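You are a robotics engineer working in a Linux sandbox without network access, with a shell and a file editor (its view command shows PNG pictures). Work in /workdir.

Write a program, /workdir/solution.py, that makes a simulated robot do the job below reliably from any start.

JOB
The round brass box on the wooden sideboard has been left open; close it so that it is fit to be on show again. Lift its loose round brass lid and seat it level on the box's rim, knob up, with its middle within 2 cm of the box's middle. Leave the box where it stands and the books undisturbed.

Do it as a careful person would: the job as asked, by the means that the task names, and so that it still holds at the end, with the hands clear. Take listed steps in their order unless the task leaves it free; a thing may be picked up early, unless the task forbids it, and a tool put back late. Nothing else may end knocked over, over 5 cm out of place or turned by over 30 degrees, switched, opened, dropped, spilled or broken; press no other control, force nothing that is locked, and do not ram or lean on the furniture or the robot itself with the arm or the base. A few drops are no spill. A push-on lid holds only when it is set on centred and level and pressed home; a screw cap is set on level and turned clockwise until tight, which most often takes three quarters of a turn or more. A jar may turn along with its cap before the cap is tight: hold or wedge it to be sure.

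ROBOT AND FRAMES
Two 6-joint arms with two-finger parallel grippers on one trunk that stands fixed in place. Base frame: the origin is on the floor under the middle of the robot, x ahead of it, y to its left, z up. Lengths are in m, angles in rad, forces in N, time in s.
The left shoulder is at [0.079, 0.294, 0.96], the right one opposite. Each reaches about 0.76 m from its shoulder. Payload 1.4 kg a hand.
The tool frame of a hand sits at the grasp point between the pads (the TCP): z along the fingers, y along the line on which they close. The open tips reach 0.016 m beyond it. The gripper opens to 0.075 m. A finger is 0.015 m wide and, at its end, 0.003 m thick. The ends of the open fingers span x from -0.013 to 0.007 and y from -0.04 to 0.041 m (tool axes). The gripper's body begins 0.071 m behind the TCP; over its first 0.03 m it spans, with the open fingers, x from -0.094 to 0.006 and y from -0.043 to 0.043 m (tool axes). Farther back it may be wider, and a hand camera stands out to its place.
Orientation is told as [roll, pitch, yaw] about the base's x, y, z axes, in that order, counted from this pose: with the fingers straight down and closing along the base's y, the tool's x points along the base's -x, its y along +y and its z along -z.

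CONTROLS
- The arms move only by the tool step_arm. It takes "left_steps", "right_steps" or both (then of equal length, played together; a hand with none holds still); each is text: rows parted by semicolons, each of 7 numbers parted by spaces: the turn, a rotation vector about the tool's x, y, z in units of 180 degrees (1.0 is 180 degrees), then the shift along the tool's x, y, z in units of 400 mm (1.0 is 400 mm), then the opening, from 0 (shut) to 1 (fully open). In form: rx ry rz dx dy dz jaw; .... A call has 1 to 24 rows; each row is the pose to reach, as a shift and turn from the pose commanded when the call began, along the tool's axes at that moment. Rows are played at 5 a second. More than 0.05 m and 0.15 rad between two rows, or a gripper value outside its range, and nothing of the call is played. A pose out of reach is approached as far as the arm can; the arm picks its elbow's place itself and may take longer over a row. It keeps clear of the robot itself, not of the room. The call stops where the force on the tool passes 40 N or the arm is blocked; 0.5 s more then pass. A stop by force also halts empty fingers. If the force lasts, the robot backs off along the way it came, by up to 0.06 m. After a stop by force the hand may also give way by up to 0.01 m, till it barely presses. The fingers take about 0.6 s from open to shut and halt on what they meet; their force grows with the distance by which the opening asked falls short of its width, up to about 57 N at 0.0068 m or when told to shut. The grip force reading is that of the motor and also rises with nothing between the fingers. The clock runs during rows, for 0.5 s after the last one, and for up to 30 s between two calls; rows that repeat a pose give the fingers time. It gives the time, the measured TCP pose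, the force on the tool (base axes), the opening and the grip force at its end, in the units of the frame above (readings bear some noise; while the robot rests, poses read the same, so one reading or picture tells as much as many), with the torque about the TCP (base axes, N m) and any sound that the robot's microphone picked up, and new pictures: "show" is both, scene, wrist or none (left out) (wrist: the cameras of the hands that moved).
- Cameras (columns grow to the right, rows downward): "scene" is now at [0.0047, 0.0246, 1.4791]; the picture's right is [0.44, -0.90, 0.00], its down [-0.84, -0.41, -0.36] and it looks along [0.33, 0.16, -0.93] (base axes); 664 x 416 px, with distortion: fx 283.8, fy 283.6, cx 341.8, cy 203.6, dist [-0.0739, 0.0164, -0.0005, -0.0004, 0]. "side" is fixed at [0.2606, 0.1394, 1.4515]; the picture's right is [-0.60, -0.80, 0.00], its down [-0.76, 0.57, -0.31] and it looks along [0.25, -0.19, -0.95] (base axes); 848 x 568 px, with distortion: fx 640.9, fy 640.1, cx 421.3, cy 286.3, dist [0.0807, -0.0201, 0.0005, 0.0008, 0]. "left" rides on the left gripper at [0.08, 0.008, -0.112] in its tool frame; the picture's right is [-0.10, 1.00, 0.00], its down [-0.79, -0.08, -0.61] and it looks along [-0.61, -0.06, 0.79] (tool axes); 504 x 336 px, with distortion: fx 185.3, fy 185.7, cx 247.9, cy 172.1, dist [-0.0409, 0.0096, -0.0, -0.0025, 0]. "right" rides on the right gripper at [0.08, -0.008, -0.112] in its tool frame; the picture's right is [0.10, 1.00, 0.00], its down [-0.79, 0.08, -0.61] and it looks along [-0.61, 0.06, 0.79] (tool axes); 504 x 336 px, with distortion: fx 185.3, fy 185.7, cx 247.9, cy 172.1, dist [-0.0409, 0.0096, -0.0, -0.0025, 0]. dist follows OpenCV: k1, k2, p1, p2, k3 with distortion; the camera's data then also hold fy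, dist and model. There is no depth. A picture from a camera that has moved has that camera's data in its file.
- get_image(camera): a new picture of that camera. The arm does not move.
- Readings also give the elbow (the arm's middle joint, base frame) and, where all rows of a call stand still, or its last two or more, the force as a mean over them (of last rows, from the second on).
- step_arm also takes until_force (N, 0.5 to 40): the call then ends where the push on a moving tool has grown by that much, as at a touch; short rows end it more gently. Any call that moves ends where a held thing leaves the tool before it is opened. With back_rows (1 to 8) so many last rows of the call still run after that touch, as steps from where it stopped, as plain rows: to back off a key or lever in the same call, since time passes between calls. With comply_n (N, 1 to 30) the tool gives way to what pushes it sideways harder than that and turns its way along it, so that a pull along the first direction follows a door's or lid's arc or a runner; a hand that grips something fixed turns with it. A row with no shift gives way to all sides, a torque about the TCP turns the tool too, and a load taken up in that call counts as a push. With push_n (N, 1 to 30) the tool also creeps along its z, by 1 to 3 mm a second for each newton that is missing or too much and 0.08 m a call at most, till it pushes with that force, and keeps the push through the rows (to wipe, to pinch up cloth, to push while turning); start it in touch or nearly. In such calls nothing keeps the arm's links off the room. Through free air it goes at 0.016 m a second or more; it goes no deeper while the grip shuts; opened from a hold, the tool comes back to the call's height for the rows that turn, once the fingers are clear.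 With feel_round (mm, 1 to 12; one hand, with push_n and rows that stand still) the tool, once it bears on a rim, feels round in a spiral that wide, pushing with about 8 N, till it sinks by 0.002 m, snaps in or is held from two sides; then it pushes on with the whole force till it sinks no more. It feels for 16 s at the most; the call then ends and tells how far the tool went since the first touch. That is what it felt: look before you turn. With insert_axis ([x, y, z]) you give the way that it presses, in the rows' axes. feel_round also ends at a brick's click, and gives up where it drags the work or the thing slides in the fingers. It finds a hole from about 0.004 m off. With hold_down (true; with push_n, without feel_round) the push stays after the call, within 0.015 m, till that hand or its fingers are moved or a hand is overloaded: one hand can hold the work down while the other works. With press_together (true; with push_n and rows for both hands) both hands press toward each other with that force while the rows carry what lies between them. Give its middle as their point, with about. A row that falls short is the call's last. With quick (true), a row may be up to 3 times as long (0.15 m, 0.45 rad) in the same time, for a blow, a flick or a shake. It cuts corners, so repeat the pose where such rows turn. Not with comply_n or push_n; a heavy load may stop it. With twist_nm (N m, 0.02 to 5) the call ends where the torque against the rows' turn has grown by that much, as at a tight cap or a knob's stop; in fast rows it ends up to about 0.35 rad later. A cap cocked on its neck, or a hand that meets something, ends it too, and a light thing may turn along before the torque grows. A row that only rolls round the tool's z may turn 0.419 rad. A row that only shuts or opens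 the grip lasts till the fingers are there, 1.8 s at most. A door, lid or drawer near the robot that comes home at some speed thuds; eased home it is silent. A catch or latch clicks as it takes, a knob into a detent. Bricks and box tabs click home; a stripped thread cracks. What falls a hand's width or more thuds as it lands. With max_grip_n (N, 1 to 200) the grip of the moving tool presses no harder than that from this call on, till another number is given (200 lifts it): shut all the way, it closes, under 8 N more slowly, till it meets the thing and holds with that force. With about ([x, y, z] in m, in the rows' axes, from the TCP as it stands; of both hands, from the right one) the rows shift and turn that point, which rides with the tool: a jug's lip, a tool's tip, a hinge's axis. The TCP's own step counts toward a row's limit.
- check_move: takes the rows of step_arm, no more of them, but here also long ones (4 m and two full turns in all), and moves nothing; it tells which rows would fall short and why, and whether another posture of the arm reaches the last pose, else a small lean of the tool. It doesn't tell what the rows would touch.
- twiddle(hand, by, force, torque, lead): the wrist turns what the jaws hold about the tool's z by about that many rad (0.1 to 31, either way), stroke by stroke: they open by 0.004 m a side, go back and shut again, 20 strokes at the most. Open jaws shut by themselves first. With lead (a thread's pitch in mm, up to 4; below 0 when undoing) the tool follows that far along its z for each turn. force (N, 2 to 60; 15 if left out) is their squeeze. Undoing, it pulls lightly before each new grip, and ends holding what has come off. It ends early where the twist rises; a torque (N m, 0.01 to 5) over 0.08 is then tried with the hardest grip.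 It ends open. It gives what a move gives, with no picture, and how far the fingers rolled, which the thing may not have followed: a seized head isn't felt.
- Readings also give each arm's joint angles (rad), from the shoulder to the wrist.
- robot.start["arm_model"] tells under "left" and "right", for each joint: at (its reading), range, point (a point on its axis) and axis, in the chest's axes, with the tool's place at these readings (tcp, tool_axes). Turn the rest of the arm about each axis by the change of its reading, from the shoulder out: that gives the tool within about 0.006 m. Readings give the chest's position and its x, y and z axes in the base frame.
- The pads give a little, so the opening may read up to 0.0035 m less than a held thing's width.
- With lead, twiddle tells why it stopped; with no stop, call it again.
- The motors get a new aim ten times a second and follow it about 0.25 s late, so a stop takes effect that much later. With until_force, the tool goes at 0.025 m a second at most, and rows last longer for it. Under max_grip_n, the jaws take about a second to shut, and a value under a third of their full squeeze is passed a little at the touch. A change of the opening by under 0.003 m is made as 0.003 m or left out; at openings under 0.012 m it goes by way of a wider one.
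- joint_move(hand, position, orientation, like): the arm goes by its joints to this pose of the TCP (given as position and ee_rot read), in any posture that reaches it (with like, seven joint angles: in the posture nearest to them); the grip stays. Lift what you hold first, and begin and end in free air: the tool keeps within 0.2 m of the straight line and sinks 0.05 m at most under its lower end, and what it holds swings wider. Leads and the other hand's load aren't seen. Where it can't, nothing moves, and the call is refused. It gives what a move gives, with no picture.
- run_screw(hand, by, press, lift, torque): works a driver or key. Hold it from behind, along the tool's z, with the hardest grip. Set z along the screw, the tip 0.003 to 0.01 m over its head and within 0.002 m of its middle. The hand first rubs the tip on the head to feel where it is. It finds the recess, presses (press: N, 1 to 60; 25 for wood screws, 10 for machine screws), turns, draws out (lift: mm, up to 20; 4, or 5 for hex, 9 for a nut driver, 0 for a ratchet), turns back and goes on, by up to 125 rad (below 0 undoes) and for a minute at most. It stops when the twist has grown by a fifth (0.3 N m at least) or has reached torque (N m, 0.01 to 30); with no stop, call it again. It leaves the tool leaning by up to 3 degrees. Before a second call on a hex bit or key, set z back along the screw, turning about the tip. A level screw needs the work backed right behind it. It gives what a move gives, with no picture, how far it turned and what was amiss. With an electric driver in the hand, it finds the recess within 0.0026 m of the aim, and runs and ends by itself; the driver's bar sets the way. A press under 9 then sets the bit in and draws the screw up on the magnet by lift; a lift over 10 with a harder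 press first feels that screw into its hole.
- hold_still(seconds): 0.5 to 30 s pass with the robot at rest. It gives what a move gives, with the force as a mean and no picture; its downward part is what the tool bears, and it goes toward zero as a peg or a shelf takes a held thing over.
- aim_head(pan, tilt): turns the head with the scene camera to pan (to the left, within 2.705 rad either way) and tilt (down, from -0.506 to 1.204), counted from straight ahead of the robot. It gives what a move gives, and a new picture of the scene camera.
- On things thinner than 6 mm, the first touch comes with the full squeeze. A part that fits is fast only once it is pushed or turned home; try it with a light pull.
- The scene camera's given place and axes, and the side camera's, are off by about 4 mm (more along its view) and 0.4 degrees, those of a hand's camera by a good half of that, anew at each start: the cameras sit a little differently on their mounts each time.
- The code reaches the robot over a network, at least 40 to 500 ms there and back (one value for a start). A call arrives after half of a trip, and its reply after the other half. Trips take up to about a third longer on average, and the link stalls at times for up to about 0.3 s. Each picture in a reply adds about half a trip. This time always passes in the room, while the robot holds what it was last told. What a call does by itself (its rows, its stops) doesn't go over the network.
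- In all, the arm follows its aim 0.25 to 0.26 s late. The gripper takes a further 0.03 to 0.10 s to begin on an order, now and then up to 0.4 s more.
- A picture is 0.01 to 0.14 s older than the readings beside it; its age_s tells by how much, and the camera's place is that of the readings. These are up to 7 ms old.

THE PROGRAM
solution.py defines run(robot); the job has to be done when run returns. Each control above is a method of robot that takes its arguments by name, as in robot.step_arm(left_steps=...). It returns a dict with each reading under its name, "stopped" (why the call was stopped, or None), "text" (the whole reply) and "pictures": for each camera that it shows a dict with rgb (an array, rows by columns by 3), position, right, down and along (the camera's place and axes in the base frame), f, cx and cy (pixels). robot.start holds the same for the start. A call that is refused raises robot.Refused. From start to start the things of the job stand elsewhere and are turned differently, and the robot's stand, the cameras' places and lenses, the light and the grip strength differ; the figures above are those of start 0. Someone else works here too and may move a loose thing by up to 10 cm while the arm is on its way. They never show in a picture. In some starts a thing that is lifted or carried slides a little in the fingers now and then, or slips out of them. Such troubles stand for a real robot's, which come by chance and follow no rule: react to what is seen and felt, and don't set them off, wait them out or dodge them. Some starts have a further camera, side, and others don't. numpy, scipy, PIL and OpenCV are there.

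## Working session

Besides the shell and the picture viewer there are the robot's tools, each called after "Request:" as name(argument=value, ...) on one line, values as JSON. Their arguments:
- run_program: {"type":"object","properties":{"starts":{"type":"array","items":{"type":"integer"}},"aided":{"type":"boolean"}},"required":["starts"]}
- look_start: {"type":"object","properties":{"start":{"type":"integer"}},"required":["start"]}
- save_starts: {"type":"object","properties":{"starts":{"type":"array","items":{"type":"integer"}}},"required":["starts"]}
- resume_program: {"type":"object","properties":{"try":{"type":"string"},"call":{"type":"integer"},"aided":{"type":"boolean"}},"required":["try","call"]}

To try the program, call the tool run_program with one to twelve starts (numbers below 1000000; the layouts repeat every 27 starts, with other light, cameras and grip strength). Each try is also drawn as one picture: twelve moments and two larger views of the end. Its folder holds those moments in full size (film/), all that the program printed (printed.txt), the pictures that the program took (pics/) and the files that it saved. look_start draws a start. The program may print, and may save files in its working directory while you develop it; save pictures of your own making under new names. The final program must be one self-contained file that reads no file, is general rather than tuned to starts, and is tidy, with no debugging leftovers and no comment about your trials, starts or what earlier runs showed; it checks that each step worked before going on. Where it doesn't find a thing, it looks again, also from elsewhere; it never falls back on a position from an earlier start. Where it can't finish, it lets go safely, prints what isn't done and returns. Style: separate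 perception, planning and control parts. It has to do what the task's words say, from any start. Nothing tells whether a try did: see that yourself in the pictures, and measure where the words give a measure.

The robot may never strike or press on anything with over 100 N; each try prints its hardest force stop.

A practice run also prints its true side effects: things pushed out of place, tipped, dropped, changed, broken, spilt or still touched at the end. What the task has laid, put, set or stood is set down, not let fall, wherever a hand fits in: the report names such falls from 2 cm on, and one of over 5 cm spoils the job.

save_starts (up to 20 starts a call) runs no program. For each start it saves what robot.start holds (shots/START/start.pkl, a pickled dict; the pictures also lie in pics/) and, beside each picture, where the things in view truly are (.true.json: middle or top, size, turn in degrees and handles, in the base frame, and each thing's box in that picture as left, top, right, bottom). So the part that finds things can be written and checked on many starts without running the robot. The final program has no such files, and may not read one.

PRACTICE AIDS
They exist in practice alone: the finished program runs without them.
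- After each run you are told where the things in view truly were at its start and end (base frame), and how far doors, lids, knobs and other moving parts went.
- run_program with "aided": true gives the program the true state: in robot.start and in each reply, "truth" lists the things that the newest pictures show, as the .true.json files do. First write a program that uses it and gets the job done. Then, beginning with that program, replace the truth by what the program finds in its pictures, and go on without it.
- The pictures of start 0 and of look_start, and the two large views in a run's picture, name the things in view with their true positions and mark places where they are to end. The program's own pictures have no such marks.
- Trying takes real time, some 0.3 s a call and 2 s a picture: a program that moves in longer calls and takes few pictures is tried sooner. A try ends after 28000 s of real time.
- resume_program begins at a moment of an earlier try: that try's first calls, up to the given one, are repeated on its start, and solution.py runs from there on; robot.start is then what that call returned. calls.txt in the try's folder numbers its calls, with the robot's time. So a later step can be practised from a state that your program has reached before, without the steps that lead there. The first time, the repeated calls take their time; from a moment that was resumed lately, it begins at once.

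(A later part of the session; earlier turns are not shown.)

```bash
cd /workdir; cat dev/p_job.py dev/p_dbg.py; cat dev/lib.py dev/lg.py dev/t_fit.py; ls runs
```

```text
# ----------------------------------------------------------------------------- the job

HEAD_AIMS = ((0.15, 1.05), (0.45, 1.2), (-0.2, 1.1), (0.15, 0.8))
MOST_ROUNDS = 12


def needed(finding, complaint):
    if finding is None:
        raise Setback(complaint)
    return finding


class Carrier:
    """What one hand does with the lid, guided by its own camera."""

    def __init__(self, arm):
        self.arm, self.chain = arm, arm.chain
        self.scene = None
        self.taken_at = None
        self.seen_from = None

    def look_down_on(self, pose):
        self.arm.travel(lookout(self.chain, pose), self.scene)
        return self.arm.look()

    def inspect(self):
        """Sees for itself where box and lid are. Tells whether the box is closed."""
        view = self.look_down_on(self.scene.box)
        covered = overlaps(self.scene.lid, self.scene.box)
        lid = find_near(view, LID, self.scene.lid) if covered else None
        box = needed(find_near(view, BOX, self.scene.box, lid), "the box is not where it was seen")
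        self.scene = self.scene.with_box(box)
        if not covered:
            lid = find_near(self.look_down_on(self.scene.lid), LID, self.scene.lid)
        self.scene = self.scene.with_lid(needed(lid, "the lid is not where it was seen"))
        return sits_home(lid, box)

    def aim_at_knob(self, hold):
        """The frame for gripping, by a fresh look."""
        lid = track_lid(self.arm.look(), self.scene.lid)
        if lid is None or flat_distance(lid, self.scene.lid) > 0.025:
            raise Setback("the lid has moved")
        self.scene = self.scene.with_lid(lid)
        return hold.frame(self.chain, lid)

    def take(self, hold):
        """Closes in on the knob, looking again on the way, and grips it."""
        self.arm.opening = READY_OPENING
        self.arm.travel(hold.frame(self.chain, self.scene.lid).drawn_back(0.025, 0.06), self.scene)
        self.arm.glide(self.aim_at_knob(hold).drawn_back(0.025, 0.015), step=0.008)
        frame = self.aim_at_knob(hold)
        for _ in range(3):
            self.arm.glide(frame, step=0.008)
            frame = self.aim_at_knob(hold)
            if abs((frame.position - self.arm.frame.position) @ frame.rotation[:, 2]) < 0.0025:
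                break
        self.arm.nudge(frame)
        self.taken_at = self.seen_from = self.arm.frame
        self.arm.grip()
        if not self.arm.loaded:
            raise Setback("the fingers missed the knob")

    def watch_lid(self):
        """Sees how the lid hangs in the fingers now."""
        view = self.arm.look()
        expected = carried_along(self.scene.lid, self.seen_from, self.arm.frame)
        lid = needed(track_lid(view, expected) if self.arm.has_knob() else None, "the lid has slipped")
        self.scene, self.seen_from = self.scene.with_lid(lid), self.arm.frame
        return view

    def hover_frame(self, target, hold, height):
        """The frame from which sinking by the shoulder brings the lid to a target."""
        ground = self.scene.ground_under(target)
        landing = landing_frame(self.chain, self.seen_from, self.scene.lid, target, ground, hold.swing)
        return self.chain.above(landing, height + overhang(carried_along(self.scene.lid, self.seen_from, landing), ground))

    def carry(self, target, hold):
        self.arm.glide(self.arm.frame.shifted(CLEARANCE * UP))
        self.watch_lid()
        self.arm.glide(*carry_path(self.arm.frame, self.scene.lid, self.hover_frame(target, hold, CLEARANCE), self.scene.box))
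        return self.watch_lid()

    def put_aside(self, spot, hold):
        self.carry(spot, hold)
        self.arm.set_down(self.scene.lid[2] - spot[2])
        self.let_go()

    def seat(self, hold):
        """Centres the lid over the box by sight and lowers it in."""
        view = self.carry(mouth_of(self.scene.box), hold)
        for attempt in range(10):
            mouth = mouth_of(needed(track_box(view, self.scene.box, self.scene.lid), "the box is not under the lid"))
            gap = self.scene.lid[2] - mouth[2]
            entering = carried_along(self.scene.lid, *self.chain.sinking(self.arm.joints, gap))
            if attempt and flat_distance(entering, mouth) < 0.001 + 0.00025 * attempt:
                self.arm.set_down(gap + PLUG_DEPTH)
                self.scene = self.scene.with_lid(mouth_of(self.scene.box))
                return self.let_go()
            self.arm.glide(self.hover_frame(mouth, hold, 0.012), step=0.005)
            view = self.watch_lid()
        raise Setback("the lid does not come over the box's middle")

    def let_go(self):
        self.arm.release()
        self.arm.glide(self.arm.frame.drawn_back(0.012, 0.012), self.arm.frame.drawn_back(0.025, 0.08))

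    def put_back(self):
        rise = max(self.arm.frame.position[2] - self.taken_at.position[2], 0.015)
        self.arm.glide(self.taken_at.shifted(rise * UP), self.chain.above(self.taken_at, 0.015))
        self.arm.set_down(0.015)

    def withdraw(self):
        """Parks the hand, whatever it was doing. A lid that it still holds goes back where it was taken."""
        if self.arm.parked:
            return
        if self.arm.loaded and self.arm.has_knob():
            self.put_back()
        if self.arm.opening < READY_OPENING:
            self.let_go()
        if self.scene:
            self.arm.glide(overhead(self.arm.frame, self.scene), step=0.025)
        self.arm.park()


class Job:
    def __init__(self, robot):
        self.robot = robot
        self.hands = {side: Carrier(Arm(robot, side)) for side in ("left", "right")}
        self.box = None

    def withdraw(self, but=None):
        for side, hand in self.hands.items():
            if side != but:
                hand.withdraw()

    def survey(self):
        """Finds lid, box and books with the head, the hands out of the way."""
        self.withdraw()
        for pan, tilt in HEAD_AIMS:
            view = View(self.robot.aim_head(pan=pan, tilt=tilt)["pictures"]["scene"])
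            found = search(view, self.box)
            if found:
                lid, self.box = found
                return Scene(lid, self.box, find_books(view, lid, self.box))
        raise Setback("the lid or the box is not to be seen")

    def plan(self):
        return plan_move({side: hand.chain for side, hand in self.hands.items()},
                         {side: hand.scene for side, hand in self.hands.items()})

    def work_a_round(self):
        """Looks, plans and carries the lid once. Tells whether the box is closed then."""
        scene = self.survey()
        for hand in self.hands.values():
            hand.scene = scene
        unseen = list(self.hands)
        move = self.plan()
        while unseen and (move is None or move.side in unseen):
            side = unseen.pop(unseen.index(move.side) if move else 0)
            self.withdraw(but=side)
            if self.hands[side].inspect():
                return True
            move = self.plan()
        hand = self.hands[needed(move, "no hand can both take the lid and bring it to the box").side]
        self.withdraw(but=move.side)
        hand.take(move.take)
        if move.spot is not None:
            hand.put_aside(move.spot, move.leave)
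            return False
        hand.seat(move.leave)
        return hand.inspect()

    def attempt(self, step):
        try:
            return step()
        except (Setback, self.robot.Refused) as trouble:
            print(f"Setback: {trouble}.")
            return False

    def run(self):
        closed = any(self.attempt(self.work_a_round) for _ in range(MOST_ROUNDS))
        self.attempt(self.withdraw)
        return closed


def run(robot):
    if Job(robot).run():
        print("The box is closed.")
    else:
        print("Not done: the lid is not seated on the box.")

# ---- practice only
import pickle
np.set_printoptions(linewidth=200,suppress=True,precision=1)
LOG=[];TRUTH={};SHOTS=[]
def say(*a): LOG.append(' '.join(str(x) for x in a))
class Spy:
    def __init__(s,robot): s._r=robot;s.start=robot.start;s.Refused=robot.Refused;s.last=robot.start;s.rec(robot.start)
    def rec(s,r):
        for t in r.get('truth',[]) or []: TRUTH[t['name']]=t
    def __getattr__(s,n):
        f=getattr(s._r,n)
        def g(**k):
            r=f(**k);s.rec(r);s.last=r;return r
        return g
_follow=Arm._follow
def follow(self,path,in_free_air=True):
    q0=self.joints
    try: _follow(self,path,in_free_air)
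    finally:
        f=self.chain.forward(path[-1])[0];g=self.chain.forward(self.joints)[0];o=self.chain.outward(f.position);e=g.position-f.position
        say('  %s t%.0f n%d err rad/lat/z'%(self.side[0],self.robot.last.get('time',0),len(path)),np.array([e@o,e@np.cross(UP,o),e[2]])*1e3,'dq',((path[-1]-q0)*1e3).round().astype(int),'eq',((self.joints-path[-1])*1e3).round().astype(int),'droop',(self.droop*1e3).round().astype(int),'el %.2f'%self.joints[2],'w',self.width)
Arm._follow=follow
def dump():
    open('log.txt','w').write('\n'.join(LOG)+'\n');pickle.dump(SHOTS,open('shots.pkl','wb'))
def tfoot(n):
    t=TRUTH[n];return np.r_[t['centre'][:2],t['centre'][2]-(0.0205 if 'lid' in n else 0.0225)]
CTX={}
_look=Arm.look
def look(self):
    r=self.robot.get_image(camera=self.side)
    import inspect as I
    tag='/'.join(f.function for f in I.stack()[1:4] if f.function not in('run','wrapped'))
    SHOTS.append(dict(tag=tag,side=self.side,pic=r['pictures'][self.side],lid=TRUTH.get('brass lid'),box=TRUTH.get('round brass box'),hand=(self.frame.position,self.frame.rotation),joints=self.joints,width=self.width,fits=[]))
    CTX['arm']=self
    say('LOOK',len(SHOTS)-1,tag,'lean %.1f'%np.degrees(np.arccos(-self.frame.rotation[2,2])))
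    if TRUTH: say('   true lid',tfoot('brass lid')*1e3,'tilt',TRUTH['brass lid']['tilt'],'box',tfoot('round brass box')*1e3,'off',(tfoot('brass lid')-tfoot('round brass box'))*1e3-[0,0,40])
    return View(r['pictures'][self.side])
Arm.look=look
_fn,_tl,_tb=find_near,track_lid,track_box
def report(name,guess,p,extra):
    SHOTS[-1]['fits'].append((name,guess,p,extra));name0=name
    if p is None: say('   %s NOT FOUND'%name,'m%.2f'%CTX['m'])
    else: say('   %s'%name[-3:],'m%.2f'%CTX['m'],p[:3]*1e3,'slope',np.degrees(p[3:]),'from guess',(p-guess)[:3]*1e3,*(('err',(p[:3]-tfoot(name))*1e3) if TRUTH else ()))
def rel(lid,p):
    if p is not None and lid is not None: say('   REL',(lid[:3]-along_axis(p,0.04))*1e3,'slant',np.degrees(lid[3:]-p[3:]))
def find_near(view,shape,guess,cover=None):
    p=_fn(view,shape,guess,cover);report('brass lid' if shape is LID else 'round brass box',guess,p,cover);rel(cover,p);return p
def track_lid(view,guess):
    p=_tl(view,guess);report('brass lid',guess,p,None);return p
def track_box(view,guess,lid):
    p=_tb(view,guess,lid);report('round brass box',guess,p,lid);rel(lid,p);return p
_plan=plan_move
def plan_move(chains,scenes):
    m=_plan(chains,scenes)
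    if m is None: say('PLAN none');return m
    scene=scenes[m.side];say('PLAN %s take %.0f/%.0f leave %.0f/%.0f'%(m.side,*np.degrees([m.take.lean,m.take.swing,m.leave.lean,m.leave.swing])),'' if m.spot is None else m.spot[:2]*1e3,'lid',scene.lid[:3]*1e3,'box',scene.box[:3]*1e3);return m
_sl=search
def search(view,box):
    p=_sl(view,box);say('SURVEY',*(('none',) if p is None else ('lid',p[0][:3]*1e3,np.degrees(p[0][3:]),'box',p[1][:3]*1e3)),*(('true lid',tfoot('brass lid')*1e3,TRUTH['brass lid']['tilt']) if TRUTH else ()));return p
_bm=best_match
def best_match(ms,least):
    ms=list(ms);CTX['m']=max([m[1] for m in ms],default=0);return _bm(ms,least)
_print=print
def print(*a): say('PRINT',*a);_print(*a)
if 'run' in globals():
    _run=run
    def run(robot):
        try: _run(Spy(robot))
        finally: dump()
import sys,pickle,time,glob
exec(''.join(open(f'/workdir/dev/p_{n}.py').read() for n in('head','vis','plan')))
np.set_printoptions(linewidth=200,suppress=True,precision=1)
def tf(t,h): return np.r_[t['centre'][:2],t['centre'][2]-h,0,0]
def draw(view,items,sc=2):
    im=cv2.resize(view.rgb.astype(np.uint8)[:,:,::-1],None,fx=sc,fy=sc,interpolation=cv2.INTER_CUBIC)
    for shape,pose,cover in items:
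        o=Outline(view,shape,pose,cover,96)
        if len(o.points)==0: continue
        e,n,w=o.edges(pose,2);p=o.pixels(pose);m=np.sum((p-e)*n,1)
        for pp,mm,ww in zip(p,m,w):
            col=(255,0,0) if ww==0 else (0,255,0) if abs(mm)<0.9 else (0,0,255)
            cv2.circle(im,tuple(((pp+.5)*sc-.5).round().astype(int)),1,col,-1)
    return im
def sheet(ims,c):
    while len(ims)%c: ims.append(np.zeros_like(ims[0]))
    cv2.imwrite('/workdir/m.png',np.vstack([np.hstack(ims[i:i+c]) for i in range(0,len(ims),c)]))
import sys,re
# lg.py RUN [from to] [m]   compact log
L=open(f'runs/{sys.argv[1]}/log.txt').read().split('\n');a,b=(int(sys.argv[2]),int(sys.argv[3])) if len(sys.argv)>3 else (0,999)
mv='m' in sys.argv[2:];k=0;out=[]
def r(s): return re.sub(r'\[ ','[',re.sub(r' +',' ',re.sub(r'(\d)\.( |\])',r'\1\2',s)))
for l in L:
    if l.startswith('LOOK'): k=int(l.split()[1])
    if not a<=k<=b: continue
    if l.startswith('LOOK'): p=l.split();out.append(f"#{p[1]} {p[2].replace('look_down_on/','').split('/work')[0]} L{p[-1]}")
    elif l.startswith('   true'):
        m=re.search(r'true lid (\[.*?\]) tilt (\d+).*off (\[.*?\])',l);o=[float(x) for x in m[3].strip('[]').split()]
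        out[-1]+=r(f" T{m[3] if abs(o[0])+abs(o[1])<60 else m[1]} t{m[2]}")
    elif l.startswith('   REL'): out[-1]+=r(' '+l)
    elif l.startswith('   '):
        m=re.search(r'(lid|box) (m\S+) \[.*?\] slope (\[.*?\]) from guess (\[.*?\])(?: err (\[.*?\]))?',l)
        out[-1]+=r(f" | {m[1]} {m[2]} s{m[3]} dg{m[4]}"+(f" e{m[5]}" if m[5] and 'inspect' in out[-1] else '')) if m else r(' |'+l)
    elif l.startswith('  '):
        if mv: out.append('   '+r(re.sub(r'droop \[.*?\]','',l).replace('err rad/lat/z','')))
    else: out.append(r(l)[:150])
print('\n'.join(out))
from lib import *
ims=[]
for a in sys.argv[2:]:
    run,idx=a.split(':');S=pickle.load(open(f'runs/{run}/shots.pkl','rb'))
    for i in map(int,idx.split(',')):
        s=S[i];v=View(s['pic'])
        items=[(LID if 'lid' in n else BOX,p if p is not None else g,e) for n,g,p,e in s['fits']]
        im=np.ascontiguousarray(cv2.rotate(draw(v,items),cv2.ROTATE_180)[220:,150:860])
        cv2.putText(im,f"{run} {i} {s['tag'][:24]}",(5,20),0,0.6,(0,255,0),2);ims.append(im)
sheet(ims,int(sys.argv[1]))
003_start0
004_start21
005_start21
006_start21
007_start1
007_start2
008_start22
009_start2
010_start13
010_start14
010_start17
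010_start18
010_start19
010_start23
010_start24
010_start25
010_start3
010_start5
010_start6
010_start8
011_start19
012_start2
012_start22
013_start0
013_start19
013_start21
013_start25
014_start11
014_start19
014_start25
014_start5
014_start6
014_start9
015_start25
016_start25
017_start25
018_start25
019_start25
019_start6
```

```bash
cd /workdir; for r in 014_start11 014_start6 014_start5; do echo == $r; python dev/lg.py $r | head -60; done
```

```text
== 014_start11
SURVEY lid [590.4 149.4 563.2] [-1.4 -0.4] box [705.9 -33 560.3] true lid [576 146 559.5] 0
PLAN left take 30/20 leave 30/20 [570.4 129.4] lid [590.4 149.4 563.2] box [705.9 -33 560.3]
#0 inspect L37.3 T[576 146 559.5] t0 | box m0.77 s[-0.4 2.4] dg[-21.1 -7.4 7.6] e[-2.2 -6.4 8.4]
#1 inspect L30.4 T[576 146 559.5] t0 | lid m0.76 s[-0.5 2 ] dg[5.8 1.6 -9.5] e[-0.9 -2.4 1.9]
PLAN left take 58/30 leave 62/0 lid [575.1 143.6 561.4] box [684.8 -40.4 567.9]
#2 aim_at_knob/take L58.0 T[576 146 559.5] t0 | lid m0.79 s[-1.4 2.9] dg[-1.2 -7.5 0.5]
#3 aim_at_knob/take L58.6 T[576 146 559.5] t0 | lid m0.77 s[-1 3.1] dg[-1.9 1.2 0.5]
#4 aim_at_knob/take L58.5 T[576 146 559.5] t0 | lid m0.47 s[-0.8 2.9] dg[-1.5 3.8 -0.5]
#5 watch_lid/carry/seat L57.7 T[571 148 578.5] t1 | lid m0.48 s[8.1 4.8] dg[24.3 -1 -11.4]
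PRINT Setback: left arm: stopped in row 5 (left hand): the held thing left the tool; the commanded pose is now the measured one.
SURVEY lid [586.4 151.5 563.1] [-1.3 -0.4] box [705.9 -33 560.3] true lid [572 148 559.5] 0
PLAN left take 30/30 leave 30/10 [536.4 91.5] lid [586.4 151.5 563.1] box [705.9 -33 560.3]
#6 inspect L38.4 T[572 148 559.5] t0 | box m0.80 s[-0.4 2.3] dg[-20.8 -7.1 6.4] e[-2 -6.1 7.2]
#7 inspect L30.2 T[572 148 559.5] t0 | lid m0.75 s[-0.4 1.9] dg[5.1 1.6 -8.1] e[-1.3 -2 1.9]
PLAN left take 58/30 leave 62/0 lid [570.7 146 561.4] box [685 -40.1 566.7]
#8 aim_at_knob/take L57.6 T[572 148 559.5] t0 | lid m0.79 s[-1.5 2.8] dg[-0.8 -6.4 0 ]
#9 aim_at_knob/take L59.0 T[572 148 559.5] t0 | lid m0.75 s[-1 3.1] dg[-2.3 0.1 0.6]
#10 aim_at_knob/take L58.8 T[572 148 559.5] t0 | lid m0.47 s[-1 3.1] dg[-2.3 2.1 0.5]
#11 aim_at_knob/take L58.3 T[571 148 559.5] t0 | lid m0.48 s[6.1 4.8] dg[29.4 -0.3 -10 ]
PRINT Setback: the lid has moved.
SURVEY lid [586.4 151.5 563 ] [-1.4 -0.4] box [705.9 -33.1 560.3] true lid [571 148 559.5] 0
PLAN left take 30/30 leave 30/10 [546.4 101.5] lid [586.4 151.5 563 ] box [705.9 -33.1 560.3]
#12 inspect L38.3 T[571 148 559.5] t0 | box m0.79 s[-0.4 2.4] dg[-20.6 -6.4 6.5] e[-1.7 -5.5 7.3]
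#13 inspect L30.0 T[571 148 559.5] t0 | lid m0.78 s[-0.5 1.8] dg[5.1 0.7 -7.9] e[-0.1 -2.1 2.1]
PLAN left take 58/30 leave 62/0 lid [570.9 145.9 561.6] box [685.3 -39.5 566.8]
#14 aim_at_knob/take L58.1 T[571 148 559.5] t0 | lid m0.78 s[-1.5 2.9] dg[-1.3 -8.1 0.1]
#15 aim_at_knob/take L59.0 T[571 148 559.5] t0 | lid m0.78 s[-1 3.1] dg[-2 1.5 0.5]
#16 aim_at_knob/take L58.7 T[571 148 559.5] t0 | lid m0.48 s[-0.9 2.9] dg[-0.7 4.1 -0.3]
#17 watch_lid/carry/seat L57.6 T[568 151 579.5] t1 | lid m0.47 s[-0.4 2.7] dg[-0.8 0.7 0.5]
PRINT Setback: left arm: stopped in row 5 (left hand): the held thing left the tool; the commanded pose is now the measured one.
SURVEY lid [584.7 153.8 562.7] [-1.3 -0.4] box [705.9 -33 560.3] true lid [570 150 559.5] 0
PLAN left take 30/30 leave 30/20 [564.7 123.8] lid [584.7 153.8 562.7] box [705.9 -33 560.3]
#18 inspect L37.9 T[570 150 559.5] t0 | box m0.79 s[-0.4 2.4] dg[-20.9 -7.5 6.4] e[-2.1 -6.5 7.2]
#19 inspect L29.9 T[570 150 559.5] t0 | lid m0.76 s[-0.5 1.8] dg[5.3 1.8 -7.8] e[-0.9 -1.9 1.8]
PLAN left take 58/30 leave 62/0 lid [569.1 148.1 561.3] box [684.9 -40.5 566.7]
#20 aim_at_knob/take L57.7 T[570 150 559.5] t0 | lid m0.79 s[-1.5 2.8] dg[-1.1 -6.6 0.2]
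#21 aim_at_knob/take L58.6 T[570 150 559.5] t0 | lid m0.78 s[-1 3.1] dg[-1.9 0.7 0.7]
#22 aim_at_knob/take L58.4 T[570 150 559.5] t0 | lid m0.48 s[-0.9 2.9] dg[-0.8 3.4 -0.3]
#23 watch_lid/carry/seat L58.1 T[568 151 581.5] t1 | lid m0.53 s[-0.4 2.8] dg[0.3 1.8 -0.5]
#24 watch_lid/carry/seat L62.5 T[7 -3 26] t4 | lid m0.58 s[-3.7 -0.2] dg[27.9 14.6 10.4] | box m0.48 s[0.5 3.1] dg[-0.8 -4.5 -0.8] REL [36.3 14.3 35.5] slant [-4.2 -3.3]
#25 watch_lid/seat L61.9 T[-20 -18 9] t4 | brass lid NOT FOUND m0.41
PRINT Setback: the lid has slipped.
SURVEY lid [587.9 154.6 562.4] [-1.4 -0.6] box [705.9 -33 560.3] true lid [573 151 559.5] 0
PLAN left take 30/30 leave 30/20 [567.9 124.6] lid [587.9 154.6 562.4] box [705.9 -33 560.3]
#26 inspect L37.7 T[573 151 559.5] t0 | box m0.78 s[-0.5 2.3] dg[-19.4 -5.3 7.4] e[-0.6 -4.4 8.2]
#27 inspect L30.2 T[573 151 559.5] t0 | lid m0.78 s[-0.4 1.8] dg[3.4 -0.3 -8.2] e[-1.1 -2 2.1]
PLAN left take 58/30 leave 62/0 lid [571.9 149 561.6] box [686.4 -38.4 567.7]
#28 aim_at_knob/take L57.7 T[573 151 559.5] t0 | lid m0.79 s[-1.4 2.8] dg[-1.3 -7.8 -0 ]
#29 aim_at_knob/take L58.8 T[573 151 559.5] t0 | lid m0.78 s[-1 3] dg[-1.8 1.3 0.5]
#30 aim_at_knob/take L58.3 T[573 151 559.5] t0 | lid m0.46 s[-0.9 2.9] dg[-1.4 3.6 0.3]
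#31 watch_lid/carry/seat L57.3 T[567 154 579.5] t1 | lid m0.47 s[-0.3 2.7] dg[1.3 1.3 0.7]
#32 watch_lid/carry/seat L63.0 T[10 1 28] t5 | lid m0.54 s[-3.6 -0.6] dg[7 -1.6 5.5] | box m0.44 s[0 3] dg[-2 -6.3 -1.2] REL [17.7 0.2 32 ] slant [-3.7 -3.6]
#33 watch_lid/seat L62.6 T[-2 -5 12] t5 | lid m0.43 s[-4.6 0.7] dg[4.3 -5.5 5.8] | round brass box NOT FOUND m0.38
PRINT Setback: the box is not under the lid.
PRINT Not done: the lid is not seated on the box.

== 014_start6
SURVEY lid [651.4 157.3 557.8] [1 0.2] box [714.4 -75.5 560 ] true lid [649 156 559.5] 0
PLAN left take 36/0 leave 36/0 [551.4 127.3] lid [651.4 157.3 557.8] box [714.4 -75.5 560 ]
#0 inspect L37.9 T[649 156 559.5] t0 | box m0.72 s[1.3 1.3] dg[-6.2 -7.2 -3 ] e[-2.9 -4.8 -2.5]
#1 inspect L37.8 T[649 156 559.5] t0 | lid m0.69 s[1.4 1.3] dg[4.2 1.4 -3.8] e[0.4 -4.6 -8.5]
PLAN left take 38/0 leave 38/0 [549.4 121.4] lid [649.4 151.4 551 ] box [708.1 -82.8 557 ]
#2 aim_at_knob/take L36.7 T[713 194 559.5] t0 | lid m0.70 s[1.9 1.1] dg[63.3 39.5 0.6]
PRINT Setback: the lid has moved.
SURVEY lid [725.9 203.1 558.8] [0.7 0.1] box [714.5 -75.6 560.1] true lid [724 201 559.5] 0
PLAN left take 56/0 leave 56/10 [555.9 133.1] lid [725.9 203.1 558.8] box [714.5 -75.6 560.1]
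#3 inspect L38.3 T[724 201 559.5] t0 | box m0.73 s[1.2 1.3] dg[-5.3 -7 -2.1] e[-1.8 -4.6 -1.5]
#4 inspect L38.3 T[724 201 559.5] t0 | lid m0.74 s[1.4 1.2] dg[4.8 0.6 -4.9] e[1.4 -4.2 -7.6]
PLAN left take 58/0 leave 58/10 [545.4 116.8] lid [725.4 196.8 551.9] box [709.2 -82.6 558 ]
#5 aim_at_knob/take L56.8 T[724 201 559.5] t0 | lid m0.81 s[1 0.9] dg[3.1 3.1 1.1]
#6 aim_at_knob/take L57.3 T[724 201 559.5] t0 | lid m0.79 s[1.3 0.8] dg[0.6 0.7 0.8]
#7 aim_at_knob/take L57.3 T[724 201 559.5] t0 | lid m0.44 s[1.4 0.9] dg[0.8 1 0.8]
#8 watch_lid/carry/put_aside L58.0 T[723 200 579.5] t0 | lid m0.44 s[8.6 -0.1] dg[25.6 -14 -11.4]
#9 watch_lid/carry/put_aside L64.3 T[528 126 590.5] t6 | lid m0.57 s[1.9 -0.5] dg[6.4 12.1 -1.6]
SURVEY lid [511.2 135.2 557.7] [0.6 0.3] box [714.5 -75.6 560.1] true lid [509 134 559.5] 0
PLAN right take 56/0 leave 56/0 lid [511.2 135.2 557.7] box [714.5 -75.6 560.1]
#10 inspect L38.0 T[509 134 559.5] t0 | box m0.88 s[3.2 1.8] dg[-10.2 -10 -20.5] e[-6.7 -7.7 -20 ]
#11 inspect L38.2 T[509 134 559.5] t0 | lid m0.83 s[2.4 2.7] dg[6.1 -3.1 1.3] e[-1.9 -11.9 -21 ]
PLAN right take 58/0 leave 58/0 lid [507.1 122.1 538.5] box [704.3 -85.7 539.5]
#12 aim_at_knob/take L54.0 T[509 134 559.5] t0 | lid m0.79 s[2.4 2 ] dg[3.3 6.7 2.7]
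#13 aim_at_knob/take L54.8 T[509 134 559.5] t0 | lid m0.83 s[2.8 2.3] dg[-0.3 4 0.9]
#14 aim_at_knob/take L54.8 T[509 134 559.5] t0 | lid m0.43 s[7.2 7 ] dg[16.6 19.9 -10.1]
PRINT Setback: the lid has moved.
SURVEY lid [511.3 135.2 557.6] [0.6 0.2] box [714.5 -75.6 560.1] true lid [509 134 559.5] 0
PLAN right take 56/0 leave 56/0 lid [511.3 135.2 557.6] box [714.5 -75.6 560.1]
#15 inspect L37.8 T[509 134 559.5] t0 | box m0.87 s[3.3 1.8] dg[-11.5 -7.6 -21 ] e[-8 -5.2 -20.4]
#16 inspect L38.1 T[509 134 559.5] t0 | lid m0.87 s[2.5 2.8] dg[6.4 -5.2 2.1] e[-2.9 -11.6 -20.7]
PLAN right take 58/0 leave 58/0 lid [506.1 122.4 538.8] box [703 -83.2 539.1]
#17 aim_at_knob/take L53.6 T[509 134 559.5] t0 | lid m0.79 s[2.5 2.1] dg[5 5.8 2.7]
#18 aim_at_knob/take L55.1 T[509 134 559.5] t0 | lid m0.84 s[2.7 2.2] dg[0.9 3 0.9]
#19 aim_at_knob/take L54.5 T[509 134 559.5] t0 | lid m0.55 s[3 2.5] dg[-1.1 0.2 2.2]
#20 watch_lid/carry/seat L54.4 T[508 133 577.5] t0 | lid m0.56 s[-3.3 -3.6] dg[21 -7.3 34 ]
#21 watch_lid/carry/seat L55.3 T[9 22 32] t8 | lid m0.44 s[3.2 2 ] dg[-15.7 14.2 -38.8] | round brass box NOT FOUND m0.30
PRINT Setback: the box is not under the lid.
SURVEY lid [512.3 134.2 557.1] [0.6 0.1] box [714.5 -75.6 560.1] true lid [510 133 559.5] 0
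PLAN right take 56/0 leave 56/0 lid [512.3 134.2 557.1] box [714.5 -75.6 560.1]
#22 inspect L38.3 T[510 133 559.5] t0 | box m0.89 s[3.4 1.8] dg[-11.1 -9.3 -20.9] e[-7.6 -6.9 -20.4]
#23 inspect L39.0 T[510 133 559.5] t0 | lid m0.87 s[2.5 2.8] dg[5.5 -3.1 2.1] e[-3.2 -11.3 -21.2]
PLAN right take 58/0 leave 58/0 lid [506.8 121.7 538.3] box [703.4 -84.9 539.1]
#24 aim_at_knob/take L54.4 T[510 133 559.5] t0 | lid m0.84 s[2.4 2 ] dg[4.7 5.2 2.9]
#25 aim_at_knob/take L55.0 T[510 133 559.5] t0 | lid m0.83 s[2.7 2.2] dg[1.5 3 0.8]
#26 aim_at_knob/take L54.9 T[510 133 559.5] t0 | lid m0.42 s[7.3 6.8] dg[16 21.9 -10.4]
PRINT Setback: the lid has moved.
PRINT Not done: the lid is not seated on the box.

== 014_start5
SURVEY lid [601.4 203.3 562.2] [-0.6 -0.1] box [664.4 -42.8 561.1] true lid [591 195 559.5] 0
PLAN left take 56/20 leave 56/0 lid [601.4 203.3 562.2] box [664.4 -42.8 561.1]
#0 inspect L37.9 T[591 195 559.5] t0 | box m0.79 s[0.4 0.3] dg[-12.4 -9.2 -5.7] e[1 -2.1 -4.1]
#1 inspect L31.0 T[591 195 559.5] t0 | lid m0.81 s[0.7 0.1] dg[4.5 0.4 -5.7] e[2.4 -0.6 -8.7]
PLAN left take 56/20 leave 56/0 lid [593.4 194.4 550.8] box [652 -52.1 555.4]
#2 aim_at_knob/take L54.7 T[591 195 559.5] t0 | lid m0.80 s[0.5 -0.3] dg[3 -0.2 1.7]
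#3 aim_at_knob/take L55.6 T[591 195 559.5] t0 | lid m0.79 s[0.8 -0.3] dg[0.4 -0.4 0.6]
#4 aim_at_knob/take L55.1 T[591 195 559.5] t0 | lid m0.51 s[1 -0.3] dg[-0.9 1.7 0.7]
PRINT Setback: left arm: stopped in row 4 (left hand): the held thing left the tool; the commanded pose is now the measured one.
SURVEY lid [595.3 203.1 561.9] [-0.7 -0.4] box [664.3 -42.8 561.1] true lid [585 195 559.5] 0
PLAN left take 56/20 leave 56/0 lid [595.3 203.1 561.9] box [664.3 -42.8 561.1]
#5 inspect L38.4 T[585 195 559.5] t0 | box m0.77 s[0.3 0.4] dg[-11.7 -8.1 -5.4] e[1.7 -0.9 -3.8]
#6 inspect L31.0 T[585 195 559.5] t0 | lid m0.88 s[0.8 0.1] dg[3.4 -0.8 -6 ] e[2.1 -0.8 -9 ]
PLAN left take 56/20 leave 56/0 lid [587.1 194.2 550.5] box [652.7 -50.9 555.7]
#7 aim_at_knob/take L54.7 T[585 195 559.5] t0 | lid m0.81 s[0.5 -0.3] dg[3.2 -0.4 2 ]
#8 aim_at_knob/take L55.9 T[585 195 559.5] t0 | lid m0.81 s[0.9 -0.3] dg[0.1 -0.5 0.5]
#9 aim_at_knob/take L55.3 T[585 195 559.5] t0 | lid m0.52 s[1 -0.3] dg[-0.3 2.2 1 ]
#10 watch_lid/carry/seat L54.8 T[584 194 579.5] t0 | lid m0.52 s[1.3 -0.3] dg[-0.1 -1 -0.4]
#11 watch_lid/carry/seat L57.8 T[9 -1 30] t2 | lid m0.48 s[-1.9 -2.9] dg[28.6 34.7 14.5] | box m0.43 s[0.7 0.1] dg[2.4 -5.4 1.4] REL [37.8 33.8 44.5] slant [-2.6 -3 ]
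#12 watch_lid/seat L58.9 T[-19 -37 10] t8 | brass lid NOT FOUND m0.39
PRINT Setback: the lid has slipped.
SURVEY lid [598.5 201.2 561.3] [-0.8 -0.3] box [664.2 -42.6 561.1] true lid [588 193 559.5] 0
PLAN left take 56/20 leave 56/0 lid [598.5 201.2 561.3] box [664.2 -42.6 561.1]
#13 inspect L37.8 T[588 193 559.5] t0 | box m0.78 s[0.3 0.3] dg[-13.1 -10.9 -5.6] e[1.1 -4.4 -3.9]
#14 inspect L31.0 T[588 193 559.5] t0 | lid m0.88 s[0.8 0.1] dg[5.1 2 -5.2] e[2.4 -0.7 -8.9]
PLAN left take 56/20 leave 56/0 lid [590.4 192.3 550.6] box [651.1 -53.4 555.6]
#15 aim_at_knob/take L55.0 T[588 193 559.5] t0 | lid m0.79 s[0.6 -0.3] dg[2.6 -0.4 2 ]
#16 aim_at_knob/take L55.1 T[588 193 559.5] t0 | lid m0.81 s[0.8 -0.2] dg[0.2 -0.6 0.7]
#17 aim_at_knob/take L55.3 T[588 193 559.5] t0 | lid m0.52 s[0.9 -0.3] dg[-0.3 1.9 0.4]
#18 watch_lid/carry/seat L55.7 T[586 192 580.5] t0 | lid m0.53 s[1.3 -0.2] dg[-1.1 -0.9 -0.6]
PRINT Setback: left arm: stopped in row 6 (left hand): the held thing left the tool; the commanded pose is now the measured one.
SURVEY lid [601.8 183.3 561.3] [-0.7 -0.3] box [664.2 -42.6 561.1] true lid [591 175 559.5] 0
PLAN left take 56/20 leave 56/0 lid [601.8 183.3 561.3] box [664.2 -42.6 561.1]
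#19 inspect L38.7 T[591 175 559.5] t0 | box m0.77 s[0.3 0.4] dg[-11.6 -8.9 -4.8] e[2.6 -2.5 -3.2]
#20 inspect L32.3 T[591 175 559.5] t0 | lid m0.89 s[0.7 0.2] dg[3.7 0 -6.2] e[2.9 -0.6 -9.2]
PLAN left take 56/20 leave 56/0 lid [593.9 174.4 550.3] box [652.6 -51.5 556.3]
#21 aim_at_knob/take L54.9 T[591 175 559.5] t0 | lid m0.82 s[0.4 -0.2] dg[2.5 -0.7 2.4]
#22 aim_at_knob/take L55.3 T[591 175 559.5] t0 | lid m0.78 s[0.7 -0.3] dg[0.3 -0.5 0.8]
#23 aim_at_knob/take L55.5 T[591 175 559.5] t0 | lid m0.50 s[1 -0.3] dg[-0.9 1.9 0.4]
#24 watch_lid/carry/seat L55.4 T[590 175 579.5] t0 | lid m0.50 s[1.1 -0.2] dg[0.5 -0.7 -0.1]
#25 watch_lid/carry/seat L58.3 T[8 -1 27] t2 | lid m0.46 s[-1.2 1.4] dg[-1.8 -0 0.3] | box m0.77 s[0.8 0 ] dg[2.3 -4.7 1.3] REL [6.5 0.1 27.7] slant [-2 1.4]
#26 watch_lid/seat L57.3 T[10 -6 20] t1 | lid m0.48 s[-0.4 0.6] dg[-0.2 0.4 -0.7] | box m0.81 s[0.8 -0.1] dg[1.8 -4.2 1.3] REL [7.5 -4.6 19.8] slant [-1.2 0.7]
#27 inspect L37.8 T[2 -2 0] t0 | lid m0.67 s[0.7 0.1] dg[3.1 -5.3 -6.1] e[2.9 -4.5 -5.8] | box m0.82 s[-0 0] dg[1.5 -3.1 -1.6] e[3.1 -4.6 -4.8] REL [1.8 -2 -1 ] slant [0.8 0 ]
PRINT The box is closed.
```

```bash
cd /workdir; python dev/t_fit.py 2 014_start11:3,4,5,24 014_start6:14,21 014_start5:11,25
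```

```text
(no output)
```

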